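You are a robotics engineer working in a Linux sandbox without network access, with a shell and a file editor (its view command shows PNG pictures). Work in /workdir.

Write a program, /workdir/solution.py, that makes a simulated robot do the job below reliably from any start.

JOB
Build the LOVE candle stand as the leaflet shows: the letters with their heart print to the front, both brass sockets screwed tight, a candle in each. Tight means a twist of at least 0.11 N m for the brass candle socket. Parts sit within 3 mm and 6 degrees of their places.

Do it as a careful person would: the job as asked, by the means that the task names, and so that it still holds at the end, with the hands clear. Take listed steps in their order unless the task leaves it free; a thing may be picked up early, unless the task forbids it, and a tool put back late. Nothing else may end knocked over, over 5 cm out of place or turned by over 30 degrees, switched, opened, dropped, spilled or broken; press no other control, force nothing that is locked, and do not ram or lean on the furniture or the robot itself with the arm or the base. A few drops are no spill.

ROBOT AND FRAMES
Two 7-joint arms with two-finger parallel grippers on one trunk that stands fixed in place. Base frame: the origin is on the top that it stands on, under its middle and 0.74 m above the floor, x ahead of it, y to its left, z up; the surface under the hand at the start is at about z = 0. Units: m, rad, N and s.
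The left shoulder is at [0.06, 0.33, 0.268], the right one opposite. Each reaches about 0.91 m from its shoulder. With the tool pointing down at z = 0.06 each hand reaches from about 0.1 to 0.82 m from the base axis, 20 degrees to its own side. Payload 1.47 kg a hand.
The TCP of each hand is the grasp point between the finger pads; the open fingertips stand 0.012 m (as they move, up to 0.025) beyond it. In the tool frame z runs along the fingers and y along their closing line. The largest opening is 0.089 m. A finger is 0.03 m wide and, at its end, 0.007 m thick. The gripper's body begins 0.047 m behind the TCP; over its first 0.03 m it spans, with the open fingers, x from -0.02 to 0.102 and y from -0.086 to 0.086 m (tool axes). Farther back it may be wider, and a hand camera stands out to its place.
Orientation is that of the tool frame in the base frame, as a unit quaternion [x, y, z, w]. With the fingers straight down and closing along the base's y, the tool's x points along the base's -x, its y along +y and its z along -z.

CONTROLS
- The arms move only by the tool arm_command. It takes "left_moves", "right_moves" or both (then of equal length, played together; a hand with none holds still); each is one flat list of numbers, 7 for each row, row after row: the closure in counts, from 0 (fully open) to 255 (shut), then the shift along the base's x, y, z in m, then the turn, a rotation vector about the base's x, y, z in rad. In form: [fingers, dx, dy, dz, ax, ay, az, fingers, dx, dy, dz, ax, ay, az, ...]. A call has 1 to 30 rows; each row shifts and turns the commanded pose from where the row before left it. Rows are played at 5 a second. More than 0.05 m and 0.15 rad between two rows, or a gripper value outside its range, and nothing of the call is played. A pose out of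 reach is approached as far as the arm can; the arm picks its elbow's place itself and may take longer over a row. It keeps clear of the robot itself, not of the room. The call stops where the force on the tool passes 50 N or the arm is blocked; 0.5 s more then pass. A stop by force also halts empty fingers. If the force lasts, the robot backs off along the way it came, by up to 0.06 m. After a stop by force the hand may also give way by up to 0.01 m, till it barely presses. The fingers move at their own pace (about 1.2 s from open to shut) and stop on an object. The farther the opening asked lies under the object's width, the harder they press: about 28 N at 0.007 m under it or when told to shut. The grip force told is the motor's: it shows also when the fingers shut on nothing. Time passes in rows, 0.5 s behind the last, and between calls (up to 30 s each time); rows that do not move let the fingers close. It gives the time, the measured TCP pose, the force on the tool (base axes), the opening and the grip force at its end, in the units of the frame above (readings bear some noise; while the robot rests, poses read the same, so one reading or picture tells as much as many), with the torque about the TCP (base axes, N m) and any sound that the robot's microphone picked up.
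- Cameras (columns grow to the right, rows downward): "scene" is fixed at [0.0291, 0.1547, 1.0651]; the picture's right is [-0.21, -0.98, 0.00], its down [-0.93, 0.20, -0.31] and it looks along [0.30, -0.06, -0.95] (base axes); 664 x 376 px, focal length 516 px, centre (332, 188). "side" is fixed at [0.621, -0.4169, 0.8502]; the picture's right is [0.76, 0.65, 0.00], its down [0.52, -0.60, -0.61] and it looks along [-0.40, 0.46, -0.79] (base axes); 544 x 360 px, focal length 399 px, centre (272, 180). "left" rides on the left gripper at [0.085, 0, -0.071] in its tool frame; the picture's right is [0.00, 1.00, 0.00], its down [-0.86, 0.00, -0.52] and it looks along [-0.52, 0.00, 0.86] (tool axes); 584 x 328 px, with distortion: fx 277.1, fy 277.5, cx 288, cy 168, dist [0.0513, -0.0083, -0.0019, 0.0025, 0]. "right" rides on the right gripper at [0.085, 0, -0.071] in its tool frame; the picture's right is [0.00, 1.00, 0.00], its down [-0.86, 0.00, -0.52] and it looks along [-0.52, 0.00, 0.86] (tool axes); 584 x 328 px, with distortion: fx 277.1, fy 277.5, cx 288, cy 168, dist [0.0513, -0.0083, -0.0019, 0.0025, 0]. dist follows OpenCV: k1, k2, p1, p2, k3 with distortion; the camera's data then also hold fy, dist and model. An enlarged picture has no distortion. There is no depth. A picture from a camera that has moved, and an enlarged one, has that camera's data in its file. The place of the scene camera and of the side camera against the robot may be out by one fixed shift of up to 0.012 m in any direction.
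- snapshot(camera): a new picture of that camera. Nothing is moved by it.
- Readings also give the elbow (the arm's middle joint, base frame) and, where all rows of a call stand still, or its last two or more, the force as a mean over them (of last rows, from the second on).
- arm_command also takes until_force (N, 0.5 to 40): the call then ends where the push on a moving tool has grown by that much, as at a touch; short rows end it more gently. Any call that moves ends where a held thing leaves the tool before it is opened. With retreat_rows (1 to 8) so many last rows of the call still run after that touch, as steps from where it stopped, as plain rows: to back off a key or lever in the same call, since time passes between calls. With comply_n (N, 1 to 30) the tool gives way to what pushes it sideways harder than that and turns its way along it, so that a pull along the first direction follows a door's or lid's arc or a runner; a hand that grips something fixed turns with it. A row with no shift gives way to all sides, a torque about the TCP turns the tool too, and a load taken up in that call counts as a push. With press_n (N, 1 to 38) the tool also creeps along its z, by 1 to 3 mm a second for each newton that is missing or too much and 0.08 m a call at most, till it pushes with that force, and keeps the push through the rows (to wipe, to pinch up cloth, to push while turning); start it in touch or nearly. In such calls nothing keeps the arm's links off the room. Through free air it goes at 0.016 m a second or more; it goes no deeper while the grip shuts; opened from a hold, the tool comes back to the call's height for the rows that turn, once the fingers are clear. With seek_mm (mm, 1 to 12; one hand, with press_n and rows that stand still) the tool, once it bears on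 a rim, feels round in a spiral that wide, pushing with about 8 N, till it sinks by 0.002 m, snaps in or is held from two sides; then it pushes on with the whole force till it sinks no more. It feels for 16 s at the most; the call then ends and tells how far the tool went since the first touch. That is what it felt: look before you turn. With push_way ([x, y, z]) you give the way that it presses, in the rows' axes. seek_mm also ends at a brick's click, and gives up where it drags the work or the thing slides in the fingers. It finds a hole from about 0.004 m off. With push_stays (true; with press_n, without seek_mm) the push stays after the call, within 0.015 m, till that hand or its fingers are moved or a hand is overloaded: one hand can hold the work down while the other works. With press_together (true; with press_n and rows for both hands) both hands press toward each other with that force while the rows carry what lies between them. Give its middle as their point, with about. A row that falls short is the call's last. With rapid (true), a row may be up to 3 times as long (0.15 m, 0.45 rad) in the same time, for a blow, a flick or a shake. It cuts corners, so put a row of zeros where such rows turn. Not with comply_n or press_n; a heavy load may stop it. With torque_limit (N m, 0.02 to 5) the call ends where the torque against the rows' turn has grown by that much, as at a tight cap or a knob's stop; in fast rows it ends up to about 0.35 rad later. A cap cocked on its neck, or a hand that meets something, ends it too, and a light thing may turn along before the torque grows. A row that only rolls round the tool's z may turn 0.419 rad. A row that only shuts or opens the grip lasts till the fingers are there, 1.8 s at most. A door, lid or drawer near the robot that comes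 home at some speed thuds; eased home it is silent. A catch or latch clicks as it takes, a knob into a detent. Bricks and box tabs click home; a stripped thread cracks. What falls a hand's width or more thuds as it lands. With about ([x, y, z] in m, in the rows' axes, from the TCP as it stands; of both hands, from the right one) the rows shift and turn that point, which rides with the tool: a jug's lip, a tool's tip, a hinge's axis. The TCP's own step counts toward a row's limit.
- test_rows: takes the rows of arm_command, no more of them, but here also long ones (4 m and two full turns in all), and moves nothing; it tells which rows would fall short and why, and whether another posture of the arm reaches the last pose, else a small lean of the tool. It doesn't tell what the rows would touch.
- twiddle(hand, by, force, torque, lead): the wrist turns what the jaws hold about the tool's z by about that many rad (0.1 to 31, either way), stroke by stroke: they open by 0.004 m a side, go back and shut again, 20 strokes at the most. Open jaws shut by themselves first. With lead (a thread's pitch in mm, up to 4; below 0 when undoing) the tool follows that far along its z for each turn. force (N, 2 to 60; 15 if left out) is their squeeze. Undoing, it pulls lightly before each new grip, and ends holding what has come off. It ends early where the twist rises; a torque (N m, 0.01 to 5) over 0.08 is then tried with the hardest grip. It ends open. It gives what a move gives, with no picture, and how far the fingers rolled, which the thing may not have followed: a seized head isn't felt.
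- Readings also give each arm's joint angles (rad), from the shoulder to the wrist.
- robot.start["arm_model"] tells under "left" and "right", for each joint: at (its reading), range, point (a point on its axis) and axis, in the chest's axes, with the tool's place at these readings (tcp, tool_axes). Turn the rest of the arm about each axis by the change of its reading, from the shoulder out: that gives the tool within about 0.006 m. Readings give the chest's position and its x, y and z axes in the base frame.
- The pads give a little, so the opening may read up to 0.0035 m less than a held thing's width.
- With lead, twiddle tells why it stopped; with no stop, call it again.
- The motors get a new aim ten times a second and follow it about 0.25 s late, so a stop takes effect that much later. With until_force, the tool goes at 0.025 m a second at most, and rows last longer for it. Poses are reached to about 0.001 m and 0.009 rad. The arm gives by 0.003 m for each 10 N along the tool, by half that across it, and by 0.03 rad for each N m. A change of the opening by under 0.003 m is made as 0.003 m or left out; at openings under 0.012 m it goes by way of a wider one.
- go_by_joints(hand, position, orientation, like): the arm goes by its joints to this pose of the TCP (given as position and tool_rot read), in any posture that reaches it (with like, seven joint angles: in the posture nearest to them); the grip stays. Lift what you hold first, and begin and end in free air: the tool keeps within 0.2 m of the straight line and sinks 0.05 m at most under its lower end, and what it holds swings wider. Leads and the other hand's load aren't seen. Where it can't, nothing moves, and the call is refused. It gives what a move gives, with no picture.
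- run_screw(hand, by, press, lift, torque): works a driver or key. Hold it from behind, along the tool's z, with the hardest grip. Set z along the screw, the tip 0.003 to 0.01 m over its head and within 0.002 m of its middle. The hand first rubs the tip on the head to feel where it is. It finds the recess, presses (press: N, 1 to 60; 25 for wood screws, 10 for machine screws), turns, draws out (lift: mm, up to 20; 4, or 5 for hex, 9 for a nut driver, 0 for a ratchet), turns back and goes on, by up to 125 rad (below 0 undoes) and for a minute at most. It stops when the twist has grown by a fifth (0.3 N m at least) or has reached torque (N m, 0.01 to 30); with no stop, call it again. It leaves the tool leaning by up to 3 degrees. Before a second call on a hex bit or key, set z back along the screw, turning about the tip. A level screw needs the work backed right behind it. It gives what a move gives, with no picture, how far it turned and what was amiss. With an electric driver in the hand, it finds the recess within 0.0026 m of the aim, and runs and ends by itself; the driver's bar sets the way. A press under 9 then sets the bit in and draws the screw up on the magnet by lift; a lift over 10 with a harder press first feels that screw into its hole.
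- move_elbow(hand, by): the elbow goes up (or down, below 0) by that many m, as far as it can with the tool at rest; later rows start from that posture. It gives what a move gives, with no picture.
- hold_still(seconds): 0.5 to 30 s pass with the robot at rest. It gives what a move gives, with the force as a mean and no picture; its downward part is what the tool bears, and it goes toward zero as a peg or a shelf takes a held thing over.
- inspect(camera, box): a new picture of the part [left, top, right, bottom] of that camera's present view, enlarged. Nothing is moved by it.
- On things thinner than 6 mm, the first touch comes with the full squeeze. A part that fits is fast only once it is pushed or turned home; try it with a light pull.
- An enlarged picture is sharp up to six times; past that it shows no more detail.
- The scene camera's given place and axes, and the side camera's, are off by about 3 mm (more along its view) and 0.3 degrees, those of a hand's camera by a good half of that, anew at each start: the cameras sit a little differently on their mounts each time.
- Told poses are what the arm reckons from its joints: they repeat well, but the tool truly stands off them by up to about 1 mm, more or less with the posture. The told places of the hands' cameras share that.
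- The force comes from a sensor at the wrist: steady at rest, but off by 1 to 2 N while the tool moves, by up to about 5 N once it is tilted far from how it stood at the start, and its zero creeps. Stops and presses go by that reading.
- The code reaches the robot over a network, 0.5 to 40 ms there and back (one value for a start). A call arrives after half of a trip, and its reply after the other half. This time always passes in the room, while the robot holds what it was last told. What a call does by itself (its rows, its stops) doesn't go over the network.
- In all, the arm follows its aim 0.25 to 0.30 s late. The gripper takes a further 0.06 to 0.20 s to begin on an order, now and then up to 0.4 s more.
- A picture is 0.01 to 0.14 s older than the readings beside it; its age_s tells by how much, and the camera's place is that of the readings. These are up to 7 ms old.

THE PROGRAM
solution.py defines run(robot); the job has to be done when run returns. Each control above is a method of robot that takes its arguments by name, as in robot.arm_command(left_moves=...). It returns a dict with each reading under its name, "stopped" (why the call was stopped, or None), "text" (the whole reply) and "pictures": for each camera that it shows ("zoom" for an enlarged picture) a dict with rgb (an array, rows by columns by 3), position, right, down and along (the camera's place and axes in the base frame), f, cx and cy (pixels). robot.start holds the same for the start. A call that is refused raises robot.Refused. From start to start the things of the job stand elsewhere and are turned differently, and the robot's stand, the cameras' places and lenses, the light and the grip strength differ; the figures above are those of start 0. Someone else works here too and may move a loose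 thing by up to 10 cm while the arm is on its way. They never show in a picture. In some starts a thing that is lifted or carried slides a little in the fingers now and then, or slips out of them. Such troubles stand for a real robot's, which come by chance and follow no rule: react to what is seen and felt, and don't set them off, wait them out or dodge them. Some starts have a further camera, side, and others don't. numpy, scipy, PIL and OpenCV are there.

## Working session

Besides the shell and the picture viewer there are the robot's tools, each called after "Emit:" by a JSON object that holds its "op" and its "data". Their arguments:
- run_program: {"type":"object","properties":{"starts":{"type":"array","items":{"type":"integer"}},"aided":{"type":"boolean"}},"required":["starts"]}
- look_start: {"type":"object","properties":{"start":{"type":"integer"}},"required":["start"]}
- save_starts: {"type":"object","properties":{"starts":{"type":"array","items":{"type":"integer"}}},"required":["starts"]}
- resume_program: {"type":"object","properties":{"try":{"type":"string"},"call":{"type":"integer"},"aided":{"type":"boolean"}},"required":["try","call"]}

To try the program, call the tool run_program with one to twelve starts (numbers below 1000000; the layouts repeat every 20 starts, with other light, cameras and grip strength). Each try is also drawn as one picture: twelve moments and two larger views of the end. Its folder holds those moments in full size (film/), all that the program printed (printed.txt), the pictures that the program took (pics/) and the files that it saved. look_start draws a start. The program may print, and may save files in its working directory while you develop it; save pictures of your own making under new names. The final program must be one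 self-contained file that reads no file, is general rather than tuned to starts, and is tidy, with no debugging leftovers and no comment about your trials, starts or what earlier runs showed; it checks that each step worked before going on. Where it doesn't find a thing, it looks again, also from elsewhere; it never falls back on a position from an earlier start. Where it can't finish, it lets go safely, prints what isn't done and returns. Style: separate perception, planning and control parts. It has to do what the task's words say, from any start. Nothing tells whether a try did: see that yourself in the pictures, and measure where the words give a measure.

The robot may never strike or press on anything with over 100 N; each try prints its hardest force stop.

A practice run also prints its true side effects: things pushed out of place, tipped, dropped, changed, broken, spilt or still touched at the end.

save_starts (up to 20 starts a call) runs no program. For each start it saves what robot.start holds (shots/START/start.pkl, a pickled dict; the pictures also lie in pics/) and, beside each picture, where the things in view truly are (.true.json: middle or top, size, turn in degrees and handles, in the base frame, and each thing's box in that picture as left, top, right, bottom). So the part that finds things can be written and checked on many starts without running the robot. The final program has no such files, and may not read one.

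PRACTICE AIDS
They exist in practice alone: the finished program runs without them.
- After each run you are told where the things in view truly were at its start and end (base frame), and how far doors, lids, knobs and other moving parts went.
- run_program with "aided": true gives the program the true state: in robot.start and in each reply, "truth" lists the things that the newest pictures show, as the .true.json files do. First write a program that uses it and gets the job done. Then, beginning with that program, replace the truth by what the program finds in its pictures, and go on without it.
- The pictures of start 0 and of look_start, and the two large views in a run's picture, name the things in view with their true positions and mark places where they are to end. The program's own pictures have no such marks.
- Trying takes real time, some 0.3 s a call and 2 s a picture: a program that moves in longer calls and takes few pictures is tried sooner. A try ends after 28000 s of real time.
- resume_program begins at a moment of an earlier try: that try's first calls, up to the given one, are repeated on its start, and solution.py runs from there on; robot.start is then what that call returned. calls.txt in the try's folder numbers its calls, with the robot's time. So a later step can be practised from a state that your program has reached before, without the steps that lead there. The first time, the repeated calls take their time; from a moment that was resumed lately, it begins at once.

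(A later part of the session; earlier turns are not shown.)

```bash
cd /workdir && ls -la . src runs && cat build.sh && cat solution.py && cat src/a_geometry.py src/b_shapes.py
```

```text
.:
total 120
drwxr-xr-x  9 agent agent  4096 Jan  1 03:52 .
drwxr-xr-x 22 root  root   4096 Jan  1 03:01 ..
drwxr-xr-x  2 agent agent  4096 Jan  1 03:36 __pycache__
-rw-r--r--  1 agent agent    36 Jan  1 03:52 build.sh
-rw-r--r--  1 agent agent 31444 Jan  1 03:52 core.py
-rw-r--r--  1 agent agent  4179 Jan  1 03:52 dev.py
-rw-r--r--  1 agent agent  3187 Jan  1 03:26 geo.py
-rw-r--r--  1 agent agent  1616 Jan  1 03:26 m1.py
-rw-r--r--  1 agent agent   652 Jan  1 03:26 m2.py
-rw-r--r--  1 agent agent   700 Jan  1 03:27 m3.py
-rw-r--r--  1 agent agent   834 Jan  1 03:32 m4.py
-rw-r--r--  1 agent agent  2647 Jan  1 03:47 m5.py
-rw-r--r--  1 agent agent   471 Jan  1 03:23 mont.py
drwxr-xr-x  2 agent agent  4096 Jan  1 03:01 pics
drwxr-xr-x 10 agent agent  4096 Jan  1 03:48 runs
drwxr-xr-x 22 agent agent  4096 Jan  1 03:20 shots
-rw-r--r--  1 agent agent  1029 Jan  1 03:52 solution.py
drwxr-xr-x  2 agent agent  4096 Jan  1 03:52 src
drwxr-xr-x  3 agent agent  4096 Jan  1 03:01 start0
-rw-r--r--  1 agent agent   486 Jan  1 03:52 t_ik.py
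drwxr-xr-x  2 agent agent  4096 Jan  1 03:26 tmp
-rw-r--r--  1 agent agent   141 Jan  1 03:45 v1.py

runs:
total 40
drwxr-xr-x 10 agent agent 4096 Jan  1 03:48 .
drwxr-xr-x  9 agent agent 4096 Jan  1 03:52 ..
drwxr-xr-x  4 agent agent 4096 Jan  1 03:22 002_start0
drwxr-xr-x  4 agent agent 4096 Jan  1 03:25 003_start0
drwxr-xr-x  4 agent agent 4096 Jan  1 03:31 004_start0
drwxr-xr-x  4 agent agent 4096 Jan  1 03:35 005_start0
drwxr-xr-x  4 agent agent 4096 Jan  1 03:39 006_start0
drwxr-xr-x  4 agent agent 4096 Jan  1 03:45 007_start0
drwxr-xr-x  4 agent agent 4096 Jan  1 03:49 008_start12
drwxr-xr-x  4 agent agent 4096 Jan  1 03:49 008_start14

src:
total 48
drwxr-xr-x 2 agent agent  4096 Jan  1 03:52 .
drwxr-xr-x 9 agent agent  4096 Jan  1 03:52 ..
-rw-r--r-- 1 agent agent  2339 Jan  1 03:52 a_geometry.py
-rw-r--r-- 1 agent agent 10703 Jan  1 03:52 b_shapes.py
-rw-r--r-- 1 agent agent  7718 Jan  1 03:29 c_vision.py
-rw-r--r-- 1 agent agent  5703 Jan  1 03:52 e_planning.py
-rw-r--r-- 1 agent agent  4981 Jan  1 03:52 g_control.py
cd /workdir; cat src/*.py > core.py
import sys; sys.path.insert(0,'/workdir')
from dev import *
def run(robot):
    R=dict(robot.start); arms={h:Arm(robot,R,h) for h in ('left','right')}; out=[]
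    def go(a,T):
        q,c=a.kinematics.posture(T); a.move([T],a.kinematics.spin_between(a.tool,a.joints,T,q))
        e=np.linalg.norm(a.kinematics.forward(q)[1][3]-a._reading('elbow'))
        if e>0.05: a.adopt(q)
        print(a.side,round(c,2),q.round(2),round(e,3),a.joints,a._reading('elbow'),R['time_s'],a.tool[:3,3])
    for h,sg in (('left',1),('right',-1)):
        a=arms[h]; p=a.tool[:3,3]; a.move([down(min(p[0],.40),p[1],.32,0)])
        go(a,down(.42,.30*sg,.30,np.pi)); out.append(a.look())
    out.append(View(robot.snapshot(camera='scene')['pictures']['scene']))
    for h,sg in (('left',1),('right',-1)):
        a=arms[h]; go(a,down(.45,.10*sg,.30,np.pi+sg*.5)); out.append(a.look()); go(a,down(.42,.30*sg,.30,np.pi))
    pickle.dump(([(v.rgb,v.told,v.focal,v.centre,v.distortion,[b[1] for b in v.blockers]) for v in out]),open('views.pkl','wb'))
"""Builds the LOVE candle stand: two brass sockets, four letters, two candles.

The file has five parts: geometry (frames and the parts' shapes), perception,
planning, control, and the job that ties them together. Poses are 4 x 4
matrices in the robot's base frame; units are m, rad and N.
"""
import functools
import itertools

import cv2
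import numpy as np
from scipy.optimize import least_squares
from scipy.spatial import ConvexHull
from scipy.spatial.transform import Rotation

# =============================================================================
# Geometry: frames
# =============================================================================

MM = 0.001
UP = np.array([0.0, 0.0, 1.0])


def frame(rotation=np.eye(3), position=(0, 0, 0)):
    pose = np.eye(4)
    pose[:3, :3], pose[:3, 3] = rotation, position
    return pose


def shift(x=0.0, y=0.0, z=0.0):
    return frame(position=(x, y, z))


def turn(x=0.0, y=0.0, z=0.0):
    return frame(Rotation.from_rotvec([x, y, z]).as_matrix())


def nudge(step):
    """The pose made of a shift (first three numbers) and a rotation vector."""
    return shift(*step[:3]) @ turn(*step[3:])


def placed(x, y, z, yaw=0.0):
    return shift(x, y, z) @ turn(z=yaw)


def inverse(pose):
    return frame(pose[:3, :3].T, -pose[:3, :3].T @ pose[:3, 3])


def carry(pose, points):
    return np.asarray(points) @ pose[:3, :3].T + pose[:3, 3]


def rotvec(pose):
    return Rotation.from_matrix(pose[:3, :3]).as_rotvec()


def yaw_of(pose):
    return np.arctan2(pose[1, 0], pose[0, 0])


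def tilt_of(pose):
    return np.arccos(np.clip(pose[2, 2], -1, 1))


def wrap(angle):
    return (angle + np.pi) % (2 * np.pi) - np.pi


def unit(vectors):
    return vectors / (np.linalg.norm(vectors, axis=-1, keepdims=True) + 1e-12)


def raised(pose, height):
    return shift(z=height) @ pose


def gap(a, b):
    """The level distance between two poses."""
    return np.linalg.norm(a[:2, 3] - b[:2, 3])


def pointing_down(yaw):
    """The tool's turn with the fingers down; at yaw 0 its camera is on the robot's side."""
    return turn(z=yaw) @ turn(y=np.pi)


def heading_of(tool):
    """The yaw of a tool, also of a leaning one, as pointing_down takes it."""
    x, y, z, w = Rotation.from_matrix((tool @ turn(y=np.pi))[:3, :3]).as_quat()
    return wrap(2 * np.arctan2(z, w))


# =============================================================================
# Geometry: the shapes of the parts
# =============================================================================

STAND_TOP, BOARD_TOP = 27 * MM, 15 * MM
STUD_X, STUD_HEIGHT, THREAD_LENGTH, THREAD_PITCH = 150 * MM, 7 * MM, 4.2 * MM, 1 * MM
SLOT_X, SLOT_Y = {"L": -87 * MM, "O": -29 * MM, "V": 29 * MM, "E": 87 * MM}, 8 * MM
LETTER_HEIGHT, LETTER_THICKNESS, TENON = 72 * MM, 12 * MM, 11 * MM
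SOCKET_HEIGHT, SOCKET_RADIUS, SOCKET_FLOOR = 34 * MM, 14.9 * MM, 12 * MM
CANDLE_BODY, CANDLE_HEIGHT, CANDLE_RADIUS = 98.2 * MM, 119 * MM, 10.5 * MM
CANDLE_HOLE_FLOOR = 3 * MM
FULL_OPENING = 88.7 * MM


class Solid:
    """A convex piece of a shape."""

    def __init__(self, corners):
        self.corners = np.asarray(corners, float)
        self.hull = ConvexHull(self.corners)
        self.planes = np.unique(self.hull.equations.round(6), axis=0)

    def hides(self, eye, points, margin):
        """Which of the points' lines of sight cross the piece, grown by the margin."""
        at_eye = self.planes[:, :3] @ eye + self.planes[:, 3] - margin
        rate = (points - eye) @ self.planes[:, :3].T
        crossing = -at_eye / np.where(np.abs(rate) < 1e-12, 1e-12, rate)
        enters = np.where(rate < 0, crossing, 0.0).max(axis=1)
        leaves = np.where(rate > 0, crossing, 1.0).min(axis=1)
        return enters < np.minimum(leaves, 1.0)

    def distance(self, points):
        return (points @ self.planes[:, :3].T + self.planes[:, 3]).max(axis=1)

    def skin(self, spacing):
        """Points spread over its surface."""
        points = []
        for a, b, c in self.corners[self.hull.simplices]:
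            n = int(max(np.linalg.norm(b - a), np.linalg.norm(c - a), np.linalg.norm(c - b)) / spacing) + 1
            i, j = np.triu_indices(n + 1)
            points.append(a + np.outer(i, b - a) / n + np.outer(n - j, c - a) / n)
        points = np.vstack(points)
        return points[np.unique(np.round(points / spacing * 1.5), axis=0, return_index=True)[1]]


class Shape:
    """A thing as the cameras see it.

    edges: sharp edges, as (points, tangents). walls: round walls about z, as (r0, z0, r1, z1).
    bends: faint edges, which show only in outline, as (points, tangents, normal, normal).
    """

    def __init__(self, name, colour, solids, edges=(), walls=(), bends=(), grain=7 * MM):
        self.name, self.colour, self.grain = name, colour, grain
        self.edges, self.walls, self.bends = list(edges), walls, bends
        self.solids = [Solid(s) for s in solids]
        self.corners = np.vstack([s.corners for s in self.solids])
        self.middle = (self.corners.min(axis=0) + self.corners.max(axis=0)) / 2
        self.radius = np.linalg.norm(self.corners - self.middle, axis=1).max()

    def skin(self):
        return np.vstack([s.skin(self.grain) for s in self.solids])

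    def core(self):
        """Some points well inside the shape, at which its colour can be read."""
        mixes = np.random.default_rng(0)
        return np.vstack([mixes.dirichlet(np.full(len(s.corners), 3 / len(s.corners)), 16 // len(self.solids))
                          @ (0.8 * s.corners + 0.2 * s.corners.mean(axis=0)) for s in self.solids])

    def hides(self, eye, points, margin):
        return np.any([s.hides(eye, points, margin) for s in self.solids], axis=0)

    def contour(self, eye):
        """Points and tangents of the edges that show from eye, all in the shape's own frame."""
        pieces = self.edges + [(p, t) for p, t, m, n in self.bends if (m @ (eye - p[0])) * (n @ (eye - p[0])) < 0]
        bearing, reach = np.arctan2(eye[1], eye[0]), np.hypot(eye[0], eye[1])
        for r0, z0, r1, z1 in self.walls:
            radius_at_eye = r0 + (r1 - r0) * (eye[2] - z0) / (z1 - z0)
            if abs(radius_at_eye) < 0.95 * reach:
                for a in bearing + np.array([-1, 1]) * np.arccos(radius_at_eye / reach):
                    c, s = np.cos(a), np.sin(a)
                    pieces.append(line((r0 * c, r0 * s, z0), (r1 * c, r1 * s, z1)))
        points, tangents = (np.vstack(p) for p in zip(*pieces))
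        shown = ~self.hides(eye, points, -0.1 * MM)
        return points[shown], tangents[shown]


def line(a, b, spacing=1.5 * MM):
    a, b = np.asarray(a, float), np.asarray(b, float)
    count = max(1, int(np.linalg.norm(b - a) / spacing))
    steps = (np.arange(count) + 1) / (count + 1)
    return a + steps[:, None] * (b - a), np.tile(unit(b - a), (count, 1))


def loop(corners, spacing=1.5 * MM):
    return [line(a, b, spacing) for a, b in zip(corners, np.roll(corners, -1, axis=0))]


def circle(radius, z, count=48):
    a = np.arange(count) * 2 * np.pi / count
    return np.c_[radius * np.cos(a), radius * np.sin(a), np.full(count, z)], np.c_[-np.sin(a), np.cos(a), 0 * a]


def rectangle(x, y, length, width):
    return np.array([(x + i * length / 2, y + j * width / 2, 0) for i, j in ((-1, -1), (1, -1), (1, 1), (-1, 1))])


def block(xs, ys, zs):
    return np.array(list(itertools.product(xs, ys, zs)))


def drum(*rings):
    return np.vstack([circle(radius, z, 24)[0] for radius, z in rings])


def make_stand():
    """Origin: the middle of its top. x runs the way the word reads; the slots lie toward the back, +y."""
    edges = loop(rectangle(0, 0, 0.34, 0.08), 5 * MM)
    for x in SLOT_X.values():
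        edges += loop(rectangle(x, SLOT_Y, 20.55 * MM, 12.55 * MM))
    return Shape("stand", "white", [block((-0.17, 0.17), (-0.04, 0.04), (-STAND_TOP, 0))], edges)


def make_board(name, side):
    """Origin: the middle of its top."""
    half = (-side / 2, side / 2)
    return Shape(name, "wood", [block(half, half, (-BOARD_TOP, 0))], loop(rectangle(0, 0, side, side), 6 * MM))


def make_leaflet():
    """Origin: the middle of the sheet's lower edge. It leans back toward +y."""
    sheet = np.array([(-0.21, 0, 0), (0.21, 0, 0), (0.21, 0.155, 0.265), (-0.21, 0.155, 0.265)])
    prop = [(-0.21, 0.193, 0), (0.21, 0.193, 0)]
    return Shape("leaflet", "pale", [np.vstack([sheet, prop])], loop(sheet, 10 * MM), grain=15 * MM)


def make_letter(name, outline, pieces, hole=()):
    """Origin: the middle of the tenon's root. x runs as read, the print faces -y. Sizes in mm."""
    def face(corners, side):
        return np.array([(x * MM, side * LETTER_THICKNESS / 2, z * MM) for x, z in corners])

    tenon = [(-10, 0), (-10, -TENON / MM), (10, -TENON / MM), (10, 0)]
    outline = list(outline) + tenon
    edges = [e for side in (-1, 1) for ring in (outline, hole) if len(ring) for e in loop(face(ring, side))]
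    front, back, bends = face(outline, -1), face(outline, 1), []
    normals = unit(np.cross((0, 1, 0), np.roll(front, -1, axis=0) - front))
    for a, b, m, n in zip(front, back, normals, np.roll(normals, 1, axis=0)):
        if m @ n < 0.7:
            edges.append(line(a, b))
        else:
            bends.append((*line(a, b), m, n))
    solids = [np.vstack([face(p, -1), face(p, 1)]) for p in list(pieces) + [tenon]]
    return Shape(name, "red", solids, edges, bends=bends)


def make_letters():
    """Each outline runs from the tenon's right round to its left."""
    def bar(x0, x1, z0, z1):
        return [(x0, z0), (x1, z0), (x1, z1), (x0, z1)]

    ring = [(x + 16 * np.cos(a), z + 16 * np.sin(a))
            for k, (x, z) in enumerate([(10, 16), (10, 56), (-10, 56), (-10, 16)])
            for a in (k - 1 + np.linspace(0, 1, 7)) * np.pi / 2]
    half_heart = [(7, 30), (13, 36.5), (15.8, 42), (15.8, 47), (13, 51), (8, 52.5), (3, 51)]
    heart = [(0, 22.5)] + half_heart + [(0, 47)] + [(-x, z) for x, z in half_heart[::-1]]
    return {
        "L": make_letter("L", [(24, 0), (24, 18), (-5, 18), (-5, 72), (-24, 72), (-24, 0)],
                         [bar(-24, 24, 0, 18), bar(-24, -5, 0, 72)]),
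        "O": make_letter("O", ring[1:-1], [ring], heart),
        "V": make_letter("V", [(12, 0), (26, 72), (8, 72), (0, 23), (-8, 72), (-26, 72), (-12, 0)],
                         [[(s * 12, 0), (s * 26, 72), (s * 8, 72), (-s * 3.75, 0)] for s in (-1, 1)]),
        "E": make_letter("E", [(24, 0), (24, 16), (-6, 16), (-6, 28), (16, 28), (16, 44), (-6, 44), (-6, 56),
                               (24, 56), (24, 72), (-24, 72), (-24, 0)],
                         [bar(-24, -6, 0, 72), bar(-24, 24, 0, 16), bar(-24, 16, 28, 44), bar(-24, 24, 56, 72)]),
    }


def make_socket():
    """Origin: the middle of its foot."""
    solids = [drum((SOCKET_RADIUS, 14 * MM), (SOCKET_RADIUS, 33 * MM), (14.5 * MM, SOCKET_HEIGHT)),
              drum((12.8 * MM, 0), (11 * MM, 14 * MM))]
    edges = [circle(14.5 * MM, SOCKET_HEIGHT), circle(11.8 * MM, SOCKET_HEIGHT), circle(12.8 * MM, 0)]
    return Shape("socket", "brass", solids, edges, [(SOCKET_RADIUS, 15 * MM, SOCKET_RADIUS, 33 * MM)])


def make_candle():
    """Origin: the middle of its foot."""
    flame = [(2 * MM, CANDLE_BODY), (4 * MM, 106.5 * MM), (0.6 * MM, CANDLE_HEIGHT)]
    solids = [drum((CANDLE_RADIUS, 0), (CANDLE_RADIUS, CANDLE_BODY)), drum(*flame)]
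    edges = [circle(CANDLE_RADIUS, CANDLE_BODY), circle(CANDLE_RADIUS, 0)]
    walls = [(CANDLE_RADIUS, 0, CANDLE_RADIUS, CANDLE_BODY), flame[0] + flame[1], flame[1] + flame[2]]
    return Shape("candle", "pale", solids, edges, walls)


def finger_reach(opening):
    """How far the fingertips stand beyond the TCP; they swing forward as they close."""
    return np.sqrt(0.055 ** 2 - (opening / 2 - 0.0089) ** 2) - 0.030


@functools.lru_cache(maxsize=None)
def make_hand(opening_mm, with_body=True):
    """The fingers with their links, and the gripper's body, wrist and camera, in the tool frame."""
    half, tip = opening_mm * MM / 2, finger_reach(opening_mm * MM)

    def finger(side, *sections):
        return np.vstack([block((-x, x), (side * half, side * (half + y)), (tip - z,)) for x, y, z in sections])

    solids = [finger(s, (0.015, 0.008, 0), (0.015, 0.014, 0.010), (0.016, 0.016, 0.040)) for s in (-1, 1)]
    solids += [finger(s, (0.016, 0.016, 0.036), (0.018, 0.028, 0.046), (0.02, 0.044, 0.085)) for s in (-1, 1)]
    if with_body:
        solids += [block((-0.02, 0.02), (-half - 0.042, half + 0.042), (-0.077, -0.047)),
                   block((-0.04, 0.04), (-0.065, 0.065), (-0.18, -0.077)),
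                   block((0.06, 0.125), (-0.025, 0.025), (-0.14, -0.058)),
                   drum((0.06, -0.18), (0.06, -0.30))]
    return Shape("hand", "black", solids)


STAND, LEAFLET, SOCKET, CANDLE, LETTERS = make_stand(), make_leaflet(), make_socket(), make_candle(), make_letters()
LETTER_BOARD, CANDLE_BOARD = make_board("letter board", 0.20), make_board("candle board", 0.18)
```

```bash
cd /workdir && cat src/c_vision.py src/e_planning.py
```

```text
# =============================================================================
# Perception: pictures, and fitting shapes to them
# =============================================================================

class View:
    """One picture with its camera model. Blockers are (shape, pose) pairs that may hide things."""

    def __init__(self, picture, mount_error=np.eye(4), blockers=()):
        self.rgb = np.asarray(picture["rgb"])
        axes = np.column_stack([picture[k] for k in ("right", "down", "along")])
        self.told = frame(Rotation.from_matrix(axes).as_matrix(), picture["position"])
        self.pose = self.told @ mount_error
        self.focal = np.array([picture["f"], picture.get("fy", picture["f"])])
        self.centre = np.array([picture["cx"], picture["cy"]]) - 0.5
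        self.distortion = picture.get("dist")
        self.size = np.array(self.rgb.shape[1::-1])
        self.blockers = list(blockers)
        self.smooth = cv2.GaussianBlur(np.sqrt(self.rgb.astype(np.float32) * 255), (0, 0), 1.0)

    def project(self, points):
        local = (np.asarray(points) - self.pose[:3, 3]) @ self.pose[:3, :3]
        depth = np.maximum(local[..., 2], 1e-3)
        x, y = np.clip(local[..., 0] / depth, -2, 2), np.clip(local[..., 1] / depth, -2, 2)
        if self.distortion is not None:
            k1, k2, p1, p2, k3 = self.distortion
            r = x * x + y * y
            gain = 1 + r * (k1 + r * (k2 + r * k3))
            x, y = (x * gain + 2 * p1 * x * y + p2 * (r + 2 * x * x),
                    y * gain + 2 * p2 * x * y + p1 * (r + 2 * y * y))
        return np.stack([x, y], axis=-1) * self.focal + self.centre

    def covers(self, pixels, border=2):
        return np.all((pixels >= border) & (pixels <= self.size - 1 - border), axis=-1)

    def pixels_per_metre(self, point):
        return self.focal[0] / np.linalg.norm(point - self.pose[:3, 3])

    def unblocked(self, points, blockers=(), margin=1.0 * MM):
        free = self.covers(self.project(points))
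        for shape, pose in self.blockers + list(blockers):
            back = inverse(pose)
            free &= ~shape.hides(carry(back, self.pose[:3, 3]), carry(back, points), margin)
        return free


def sample(image, pixels):
    """The image's values at a two-dimensional array of pixel places."""
    return cv2.remap(image, pixels.astype(np.float32), None, cv2.INTER_LINEAR, borderMode=cv2.BORDER_REPLICATE)


class EdgeMatches:
    """A shape's visible edge points in one view, each paired with the nearest strong edge there."""

    def __init__(self, view, shape, pose, reach, blockers=()):
        points, tangents = shape.contour(carry(inverse(pose), view.pose[:3, 3]))
        shown = view.unblocked(carry(pose, points), blockers)
        self.view, self.points = view, points[shown]
        self.scale = view.pixels_per_metre(carry(pose, shape.middle))
        self.normals = self.targets = np.zeros((0, 2))
        self.found = np.zeros(0, bool)
        if shown.any():
            pixels = view.project(carry(pose, self.points))
            along = unit(view.project(carry(pose, self.points + 1e-4 * tangents[shown])) - pixels)
            self.normals = along[:, ::-1] * (-1, 1)
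            offsets, self.found = self._search(pixels, along, max(2.0, reach * self.scale))
            self.targets = pixels + offsets[:, None] * self.normals

    def _search(self, pixels, along, reach):
        steps = np.arange(-np.ceil(reach) - 1.5, np.ceil(reach) + 1.6, 0.5)
        across = pixels[:, None] + steps[None, :, None] * self.normals[:, None]
        profile = sum(sample(self.view.smooth, across + k * along[:, None]) for k in (-1.5, 0, 1.5)) / 3
        strength = np.linalg.norm(profile[:, 4:] - profile[:, :-4], axis=2)
        before, here, after = strength[:, :-2], strength[:, 1:-1], strength[:, 2:]
        steps = steps[3:-3]
        peaks = (here >= before) & (here > after) & (here > 4.0) & self.view.covers(across[:, 3:-3], 1)
        merit = peaks * np.sqrt(np.minimum(here, 60)) * np.exp(-0.5 * (steps / reach) ** 2)
        best = (np.arange(len(pixels)), merit.argmax(axis=1))
        bend = np.minimum(before[best] - 2 * here[best] + after[best], -1e-6)
        return steps[best[1]] + 0.25 * (before[best] - after[best]) / bend, merit[best] > 0

    def misses(self, pose):
        """How far, in pixels, each point lies beside its edge with the shape at that pose."""
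        return ((self.view.project(carry(pose, self.points)) - self.targets) * self.normals).sum(axis=1)

    def supported(self, pose):
        return self.found & (np.abs(self.misses(pose)) < max(0.9, 0.3 * MM * self.scale))


def solve(misses, start, spread, softness):
    """Robust least squares. Each unknown is held near zero by its spread; a spread of 0 fixes it."""
    values, free = np.array(start, float), np.flatnonzero(spread)
    spread = np.asarray(spread, float)[free]
    miss = misses(values)
    slopes = np.column_stack([(misses(values + 1e-6 * np.eye(len(values))[k]) - miss) / 1e-6 for k in free])
    step = np.zeros(len(free))
    for _ in range(8):
        weight = 1 / (1 + ((miss + slopes @ step) / softness) ** 2) / (1.0 + softness) ** 2
        step = -np.linalg.solve(slopes.T @ (weight[:, None] * slopes) + np.diag(spread ** -2),
                                slopes.T @ (weight * miss) + values[free] / spread ** 2)
    values[free] += step
    return values


def narrowing(reach):
    """The search widths of a fit's rounds."""
    return list(np.geomspace(reach, 0.5 * MM, 6)) + [0.5 * MM]


def softness_of(matches, reach):
    return np.concatenate([np.full(m.found.sum(), max(0.5, 0.25 * reach * m.scale)) for m in matches])


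class Sighting:
    """Where a shape was seen, and what share of its visible edges the pictures bear out."""

    def __init__(self, shape, pose, views, blockers=()):
        supported = np.concatenate([EdgeMatches(v, shape, pose, 0.5 * MM, blockers).supported(pose) for v in views])
        self.shape, self.pose, self.count = shape, pose, len(supported)
        self.support = supported.sum() / max(len(supported), 30)


def fit(views, shape, guess, spread, reach=3 * MM, blockers=(), pivot=None):
    """Moves a shape onto its edges. Spread: how far it may shift and turn along the pivot's axes."""
    pivot = guess if pivot is None else pivot
    rest = inverse(pivot) @ guess

    def pose_for(step):
        return pivot @ nudge(step) @ rest

    step = np.zeros(6)
    for width in narrowing(reach):
        matches = [EdgeMatches(v, shape, pose_for(step), width, blockers) for v in views]
        if sum(m.found.sum() for m in matches) < 8:
            break
        step = solve(lambda s: np.concatenate([m.misses(pose_for(s))[m.found] for m in matches]),
                     step, spread, softness_of(matches, width))
    return Sighting(shape, pose_for(step), views, blockers)


def calibrate(views, stand, blockers=()):
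    """How a hand's camera truly sits on its mount, from views of the stand at several wrist turns."""
    def pose_for(values):
        for view in views:
            view.pose = view.told @ nudge(values[6:])
        return stand @ nudge(values[:6])

    def misses(values):
        pose = pose_for(values)
        return np.concatenate([m.misses(pose)[m.found] for m in matches])

    values = np.zeros(12)
    spread = [0.02, 0.02, 0.05 * MM, 0.001, 0.001, 0.1] + [1.5 * MM] * 3 + [0.004] * 3
    for width in narrowing(5 * MM) + [0.5 * MM]:
        matches = [EdgeMatches(v, STAND, pose_for(values), width, blockers) for v in views]
        values = solve(misses, values, spread, softness_of(matches, width))
    return nudge(values[6:]), Sighting(STAND, pose_for(values), views, blockers)


# =============================================================================
# Planning: arm postures
# =============================================================================

class Kinematics:
    """One arm's joints, from the model that the robot gives of itself."""

    ELBOW_OUT = 0.42
    LIMIT_MARGINS = np.array([0.3, 0.3, 0.3, 0.1, 0.3, 0.3, 0.45])

    def __init__(self, model, chest):
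        self.rest = np.array(model["at"])
        self.low, self.high = np.array(model["range"]).T
        self.points = carry(chest, model["point"])
        self.axes = unit(np.array(model["axis"]) @ chest[:3, :3].T)
        axes = Rotation.from_matrix(np.array(model["tool_axes"]).T).as_matrix()
        self.tool = chest @ frame(axes, model["tcp"])
        self.shoulder = self.points[0]

    def forward(self, joints):
        """The tool's pose, and each joint's place and axis."""
        chain, points, axes = np.eye(4), [], []
        for point, axis, angle in zip(self.points, self.axes, joints - self.rest):
            points.append(carry(chain, point))
            axes.append(chain[:3, :3] @ axis)
            spin = cv2.Rodrigues(axis * angle)[0]
            chain = chain @ frame(spin, point - spin @ point)
        return chain @ self.tool, np.array(points), np.array(axes)

    def strain(self, joints, tool, seed):
        """What a posture lacks: the tool off its pose, joints near their ends, the elbow out or low."""
        reached, points, _ = self.forward(joints)
        twist = cv2.Rodrigues(reached[:3, :3] @ tool[:3, :3].T)[0].ravel()
        near_end = np.maximum(0, 1 - np.minimum(joints - self.low, self.high - joints) / self.LIMIT_MARGINS)
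        elbow = points[3]
        return np.r_[(reached[:3, 3] - tool[:3, 3]) / MM, 300 * twist, 2 * near_end,
                     max(0, abs(elbow[1]) - self.ELBOW_OUT) / 0.015, max(0, 0.18 - abs(elbow[1])) / 0.05,
                     0.5 * joints[2], 0.05 * (joints - seed)]

    def posture(self, tool, seed=None):
        """Joint angles that hold the tool at its pose, near the seed if there is one, and their cost."""
        seeds = [seed] if seed is not None else self._seeds(tool)
        fits = [least_squares(self.strain, np.clip(s, self.low + 0.01, self.high - 0.01), args=(tool, s),
                              bounds=(self.low, self.high), max_nfev=40, ftol=1e-3) for s in seeds]
        best = min(fits, key=lambda f: f.cost)
        return best.x, best.cost

    def _seeds(self, tool):
        bearing = self.bearing(tool)
        for swing in (0.1, 0.9):
            joints = np.array([self.axes[0][2] * bearing, -0.5, swing, 2.4, 0.0, 1.2, 0.0])
            joints[6] = wrap(self.wrist_sense * (heading_of(tool) - heading_of(self.forward(joints)[0])))
            yield joints

    @property
    def wrist_sense(self):
        """+1 if the last joint turns a tool that points down anticlockwise, else -1."""
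        return -np.sign(self.axes[6] @ self.tool[:3, 2])

    def bearing(self, tool):
        return np.arctan2(*(tool[:2, 3] - self.shoulder[:2])[::-1])

    def spin_between(self, tool, joints, goal, goal_joints):
        """The yaw from one pose to the next, the way round that the wrist's range allows."""
        about = self.wrist_sense * (goal_joints[6] - joints[6]) + self.bearing(goal) - self.bearing(tool)
        return about + wrap(heading_of(goal) - heading_of(tool) - about)


# =============================================================================
# Planning: paths that keep clear
# =============================================================================

def between(start, goal, spin=None, stride=0.04):
    """Poses along a straight move, each within a row's reach of the last; spin is its yaw."""
    spin = wrap(heading_of(goal) - heading_of(start)) if spin is None else spin
    lean = rotvec(turn(z=-spin) @ goal @ inverse(start))
    way = goal[:3, 3] - start[:3, 3]
    count = int(max(np.linalg.norm(way) / stride, (abs(spin) + np.linalg.norm(lean)) / 0.14)) + 1
    return [frame((turn(z=t * spin) @ turn(*t * lean) @ start)[:3, :3], start[:3, 3] + t * way)
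            for t in np.arange(1, count + 1) / count]


class Obstacles:
    """The table and the things on it, as points that the hand and its load keep away from."""

    def __init__(self, things):
        self.points = np.vstack([np.zeros((0, 3))] + [carry(pose, shape.skin) for shape, pose in things])

    def clearance(self, tools, opening, load=None):
        """The least room around the hand over these poses. A load is (shape, pose in the tool)."""
        bodies = [(make_hand(round(opening / MM)), np.eye(4))] + ([load] if load else [])
        least = 0.1
        for tool, (shape, offset) in itertools.product(tools, bodies):
            least = min(least, carry(tool @ offset, shape.corners)[:, 2].min())
            local = carry(inverse(tool @ offset), self.points)
            for solid in shape.solids:
                low, high = solid.corners.min(axis=0) - 0.03, solid.corners.max(axis=0) + 0.03
                near = local[np.all((local > low) & (local < high), axis=1)]
                least = min(least, solid.distance(near).min(initial=0.03))
        return least

    def crossing_height(self, start, goal, spin, opening, load=None):
        """The lowest height of the TCP at which the hand can cross from over start to over goal."""
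        for height in np.arange(max(start[2, 3], goal[2, 3]), 0.36, 0.015):
            ends = raised(start, height - start[2, 3]), raised(goal, height - goal[2, 3])
            if self.clearance(between(*ends, spin, 0.02), opening, load) > 0.015:
                return height
        return max(0.36, start[2, 3], goal[2, 3])
```

```bash
cd /workdir && cat src/g_control.py dev.py m5.py mont.py
```

```text
# =============================================================================
# Control: one arm with its gripper and camera
# =============================================================================

class Setback(Exception):
    """A step did not go as planned."""


class Arm:
    """Moves one hand and takes its pictures. The readings are shared between both arms."""

    MAX_ROWS = 30

    def __init__(self, robot, readings, side):
        self.robot, self.readings, self.side = robot, readings, side
        chest = frame(np.array(readings["chest axes"]).T, readings["chest position"])
        self.kinematics = Kinematics(readings["arm_model"][side], chest)
        self.aim, self.closure, self.load = self.tool, 0.0, None
        self.mount_error = np.eye(4)
        wide = View(readings["pictures"][side])
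        self.mount, self.wide = inverse(self.tool) @ wide.told, wide

    def _reading(self, name):
        return np.array(self.readings[f"{self.side}_{name}"])

    @property
    def tool(self):
        return frame(Rotation.from_quat(self._reading("tool_rot")).as_matrix(), self._reading("position"))

    @property
    def joints(self):
        return self._reading("joint angles")

    @property
    def opening(self):
        return float(self._reading("width"))

    @property
    def force(self):
        return self._reading("ft_force")

    @property
    def twist(self):
        return self._reading("torque")[2]

    @property
    def load_pose(self):
        return self.tool @ self.load[1]

    def _note(self, reply):
        self.readings.update({k: v for k, v in reply.items() if k != "pictures"})
        return reply["stopped"]

    def _rows(self, start, poses):
        steps = [np.r_[self.closure, b[:3, 3] - a[:3, 3], rotvec(b @ inverse(a))]
                 for a, b in zip([start] + poses, poses)]
        return {f"{self.side}_moves": np.concatenate(steps).tolist()}

    def follow(self, poses, **options):
        """Plays a row for each pose, and tells why it stopped, if it did.

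        The joints settle a little off their aim, so the aim is only drawn toward the reading.
        """
        for k in range(0, len(poses), self.MAX_ROWS):
            part = poses[k:k + self.MAX_ROWS]
            stopped = self._note(self.robot.arm_command(**self._rows(self.aim, part), **options))
            lag = inverse(part[-1]) @ self.tool
            if stopped or np.linalg.norm(lag[:3, 3]) > 2 * MM or np.linalg.norm(rotvec(lag)) > 0.03:
                self.aim = self.tool
            else:
                self.aim = part[-1] @ nudge(0.3 * np.r_[lag[:3, 3], rotvec(lag)])
            if stopped:
                return stopped
        return None

    def move(self, goals, spin=None, stride=0.04, **options):
        """Goes straight from goal to goal, or raises a Setback. Spin is the yaw on the longest turn."""
        poses, start = [], self.aim
        for goal in goals:
            turning = spin is not None and abs(wrap(heading_of(goal) - heading_of(start) - spin)) < 0.05
            poses += between(start, goal, spin if turning else None, stride)
            start, spin = goal, None if turning else spin
        stopped = self.follow(poses + [start], **options)
        miss = inverse(start) @ self.tool
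        if stopped or np.linalg.norm(miss[:3, 3]) > 5 * MM or np.linalg.norm(rotvec(miss)) > 0.05:
            raise Setback(f"the {self.side} hand did not get there: {stopped or 'out of reach'}")

    def rest(self, rows=2, **options):
        return self.follow([self.aim] * rows, **options)

    def set_opening(self, opening):
        self.closure = float(np.clip(255 * (1 - opening / FULL_OPENING), 0, 255))
        self.rest(1)

    def adopt(self, joints):
        """Swings the elbow to a posture's side, the tool ending where it is."""
        goal = self.aim
        try:
            self._note(self.robot.go_by_joints(
                hand=self.side, position=goal[:3, 3].tolist(),
                orientation=Rotation.from_matrix(goal[:3, :3]).as_quat().tolist(), like=joints.tolist()))
        except self.robot.Refused:
            return
        self.aim = self.tool

    def look(self, point=None, radius=None):
        """The hand camera's whole picture, or the part of it around a point, enlarged."""
        if point is None:
            picture = self.robot.snapshot(camera=self.side)["pictures"][self.side]
        else:
            self.wide.pose = self.tool @ self.mount @ self.mount_error
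            size = self.wide.size
            share = np.clip(2 * radius * self.wide.pixels_per_metre(point) / size[1], 0.2, 0.95)
            corner = np.clip(self.wide.project(point) - share * size / 2, 0, (1 - share) * size)
            box = [int(v) for v in np.r_[corner, corner + share * size]]
            picture = self.robot.inspect(camera=self.side, box=box)["pictures"]["zoom"]
        return View(picture, self.mount_error, [(make_hand(round(self.opening / MM), False), self.tool)])


import pickle
from core import *
np.set_printoptions(precision=4,suppress=True,linewidth=200)
MOUNT=frame(np.column_stack([[0,1,0],[-0.8564,0,-0.5163],[-0.5163,0,0.8564]]),[0.085,0,-0.071])
class Dev:
    def __init__(s,robot):
        s.r=robot; s.s=robot.start; s.grip={'left':0,'right':0}; s.n=0; s.fix={'left':np.eye(4),'right':np.eye(4)}
    def tool(s,h): return frame(Rotation.from_quat(s.s[h+'_tool_rot']).as_matrix(),s.s[h+'_position'])
    def rows(s,h,T,step=0.04,via=None):
        T0=s.tool(h); d=T[:3,3]-T0[:3,3]; rv=rotvec(T@inverse(T0)) if via is None else np.array(via)
        n=int(max(1,np.ceil(np.linalg.norm(d)/step),np.ceil(np.linalg.norm(rv)/0.14)))
        return [float(x) for _ in range(n) for x in [s.grip[h],*(d/n),*(rv/n)]]
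    def cmd(s,h,rows,**k):
        s.s=s.r.arm_command(**{h+'_moves':[float(x) for x in rows]},**k)
        if s.s['stopped']: print('STOP',s.s['stopped'])
        return s.s
    def go(s,h,T,step=0.04,via=None,hold=1,**k):
        return s.cmd(h,s.rows(h,T,step,via)+[s.grip[h],0,0,0,0,0,0]*hold,**k)
    def fingers(s,h,c,n=2):
        s.grip[h]=c; return s.cmd(h,[c,0,0,0,0,0,0]*n)
    def brief(s,h,tag=''):
        x=s.s; print(tag,'t',x['time_s'],x[h+'_position'],x[h+'_tool_rot'],'F',x[h+'_ft_force'],'T',x[h+'_torque'],'w',x[h+'_width'],x[h+'_gripper_force'],'j7',x[h+'_joint angles'][6],x['stopped'])
        for l in x['text'].split('\n'):
            if not (l.startswith(('left_','right_','chest','time_s')) or 'allow a turn' in l): print('    |',l)
    def shot(s,cam,box=None,tag=''):
        r=s.r.snapshot(camera=cam) if box is None else s.r.inspect(camera=cam,box=[int(b) for b in box])
        p=r['pictures'][cam if box is None else 'zoom']
        pickle.dump(dict(pic=p,state={k:v for k,v in s.s.items() if k!='pictures'},truth=r.get('truth'),cam=cam,fix=s.fix.get(cam)),open(f'shot_{s.n:03d}_{tag}.pkl','wb')); s.n+=1
        s.truth=r.get('truth')
        if cam in s.fix: return View(p,s.fix[cam],[(make_hand(round(1000*s.s[cam+"_width"]),False),s.tool(cam))])
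        return View(p)
    def things(s,name,T=None):
        return [t for t in (T or s.r.start['truth']) if name in t['name']]
    def zoom(s,h,X,half,tag=''):
        q=carry(inverse(s.tool(h)@MOUNT),X); u=288+277*q[0]/q[2]; v=168+277*q[1]/q[2]; hh=half*277/q[2]; W,H=584,328
        return s.shot(h,[max(0,u-hh*W/H),max(0,v-hh),min(W,u+hh*W/H),min(H,v+hh)],tag)
def down(x,y,z,yaw): return shift(x,y,z)@pointing_down(yaw)
def aim(X,yaw,dist,tilt=0):
    R=pointing_down(yaw)@turn(y=tilt); C=R@MOUNT
    return shift(*(np.array(X)-dist*C[:3,2]-C[:3,3]))@R
def desc(T): return f'{T[:3,3]*1000} yaw {np.degrees(yaw_of(T)):.2f} tilt {np.degrees(tilt_of(T)):.2f}'
def draw(view,items,scale=1):
    im=cv2.resize(view.rgb,None,fx=scale,fy=scale,interpolation=cv2.INTER_CUBIC)[:,:,::-1].copy()
    for shape,pose in items:
        if shape.name=="hand":
            for so in shape.solids: cv2.polylines(im,[cv2.convexHull((view.project(carry(pose,so.corners))*scale).astype(np.int32))],True,(255,255,0),1)
            continue
        m=EdgeMatches(view,shape,pose,0.5*MM)
        if not len(m.points): continue
        for p,ok in zip(view.project(carry(pose,m.points)),m.supported(pose)):
            cv2.circle(im,tuple(np.round(((p+.5)*scale-.5)*16).astype(int)),12,(0,255,0) if ok else (255,0,255),-1,cv2.LINE_AA,4)
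    return im
def grid(ims,cols,out):
    h=max(i.shape[0] for i in ims); w=max(i.shape[1] for i in ims); L=[]
    for i in ims:
        c=np.zeros((h,w,3),np.uint8); c[:i.shape[0],:i.shape[1]]=i; L.append(c)
    while len(L)%cols: L.append(L[0]*0)
    cv2.imwrite(out,np.vstack([np.hstack(L[i:i+cols]) for i in range(0,len(L),cols)]))
def load(run,tag=''):
    import glob
    return [pickle.load(open(f,'rb')) for f in sorted(glob.glob(f'/workdir/runs/{run}*/**/shot_*{tag}.pkl',recursive=True))]
def toolof(s,h=None):
    h=h or s['cam']; return frame(Rotation.from_quat(s['state'][h+'_tool_rot']).as_matrix(),s['state'][h+'_position'])
def viewof(s):
    if s['cam'] in('left','right'): return View(s['pic'],s['fix'],[(make_hand(round(1000*s["state"][s["cam"]+"_width"]),False),toolof(s))])
    return View(s['pic'])
import geo, json
from dev import *
def truth(s):
    T={}
    for c in ('scene','side','left','right'):
        try:
            for t in json.load(open(f'shots/{s}/pics/000_{c}.true.json'))['things']: T[(t['name'],tuple(t['centre']))]=t
        except FileNotFoundError: pass
    return list(T.values())
if __name__=='__main__':
    ims=[]
    for s in (0,4,13,14,11,17):
        d=pickle.load(open(f'shots/{s}/start.pkl','rb')); c=geo.Cam(d['pictures']['scene'])
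        im=c.rect([.9,1.0,0],[0,-1,0],[-1,0,0],450,275,.004)[:,:,::-1].copy()
        for y in np.arange(-.6,1,.2): cv2.line(im,(int((1-y)/.004),0),(int((1-y)/.004),275),(0,255,255) if abs(y)<.01 else (255,255,0),1)
        for x in np.arange(0,.9,.2): cv2.line(im,(0,int((.9-x)/.004)),(450,int((.9-x)/.004)),(0,255,255) if abs(x)<.01 else (255,255,0),1)
        cv2.putText(im,str(s),(5,20),0,.7,(0,0,255),2); ims.append(im)
    grid(ims,3,'tmp/a.png')
    S=load('003')+load('004')
    d=pickle.load(open('shots/0/start.pkl','rb'))
    cams=[geo.Cam(d['pictures'][k]) for k in ('scene','side','right','left')]
    def model(x,c):
        P=[(-.21,x[3],0.002),(.21,x[3],0.002),(.21,x[4],x[5]),(-.21,x[4],x[5])]
        X,T=geo.cat([geo.seg(P[i],P[(i+1)%4],40) for i in range(4)]); R=Rotation.from_rotvec([0,0,x[2]])
        return R.apply(X)+[x[0],x[1],0],R.apply(T)
    x0=[.618,.061,np.radians(-92),-.096,.04,.265]
    x=geo.fit(model,x0,cams,[14,10,6,4],np.array([.0002,.0002,.01,.01,.1,.003])); print(x)
    ims=[geo.draw(c,model(x,c)[0]) for c in cams[:2]]
    S=load('007')
    def cam(s):
        v=viewof(s); c=geo.Cam(s['pic']); c.c=v.pose[:3,3]; c.R=v.pose[:3,:3].T; return c
    c=cam(S[14]); o=np.array([.4296,-.2187,0]); e=unit(np.r_[(c.c-o)[:2],0]); ex=np.cross(UP,e)
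    im=c.rect(o-.02*ex+.135*UP,ex,-UP,240,330,1/6000)[:,:,::-1].copy()
    for v in range(0,330,30): cv2.line(im,(0,v),(8,v),(0,0,0),1)
    ims.append(im)
    cams=[cam(S[14]),cam(S[15])]
    def model(x,c):
        o=np.array([x[0],x[1],.003]); d=c.c-o; a0=np.arctan2(d[1],d[0]); a=a0+np.pi+np.linspace(-1.3,1.3,30); L=[(o+np.c_[x[2]*np.cos(a),x[2]*np.sin(a),0*a+x[3]],np.c_[-np.sin(a),np.cos(a),0*a])]
        a=a+np.pi; L.append((o+np.c_[x[5]*np.cos(a),x[5]*np.sin(a),0*a+.012],np.c_[-np.sin(a),np.cos(a),0*a]))
        for s in(-1,1):
            a=a0+s*np.arccos(x[2]/np.hypot(*d[:2])); p=o+[x[2]*np.cos(a),x[2]*np.sin(a),0]; L.append(geo.seg(p+[0,0,.02],p+[0,0,.09],22))
        return geo.cat(L)
    x=geo.fit(model,[.4296,-.2187,.0105,.1,0,.0115],cams,[10,6,4,3],np.array([.001,.001,1,1,1,1])); print(x*1000)
    ims.append(geo.draw(cams[1],model(x,cams[1])[0]))
    grid(ims,2,'tmp/b.png')
import sys,cv2,numpy as np
out=sys.argv[1]; cols=int(sys.argv[2]); fs=sys.argv[3:]
ims=[cv2.imread(f) for f in fs]
h=max(i.shape[0] for i in ims); w=max(i.shape[1] for i in ims)
L=[]
for f,i in zip(fs,ims):
    c=np.zeros((h,w,3),np.uint8); c[:i.shape[0],:i.shape[1]]=i
    cv2.putText(c,f.split('/')[-1][:-4],(4,14),0,0.45,(0,255,255),1); L.append(c)
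while len(L)%cols: L.append(L[0]*0)
cv2.imwrite(out,np.vstack([np.hstack(L[i:i+cols]) for i in range(0,len(L),cols)]))
```

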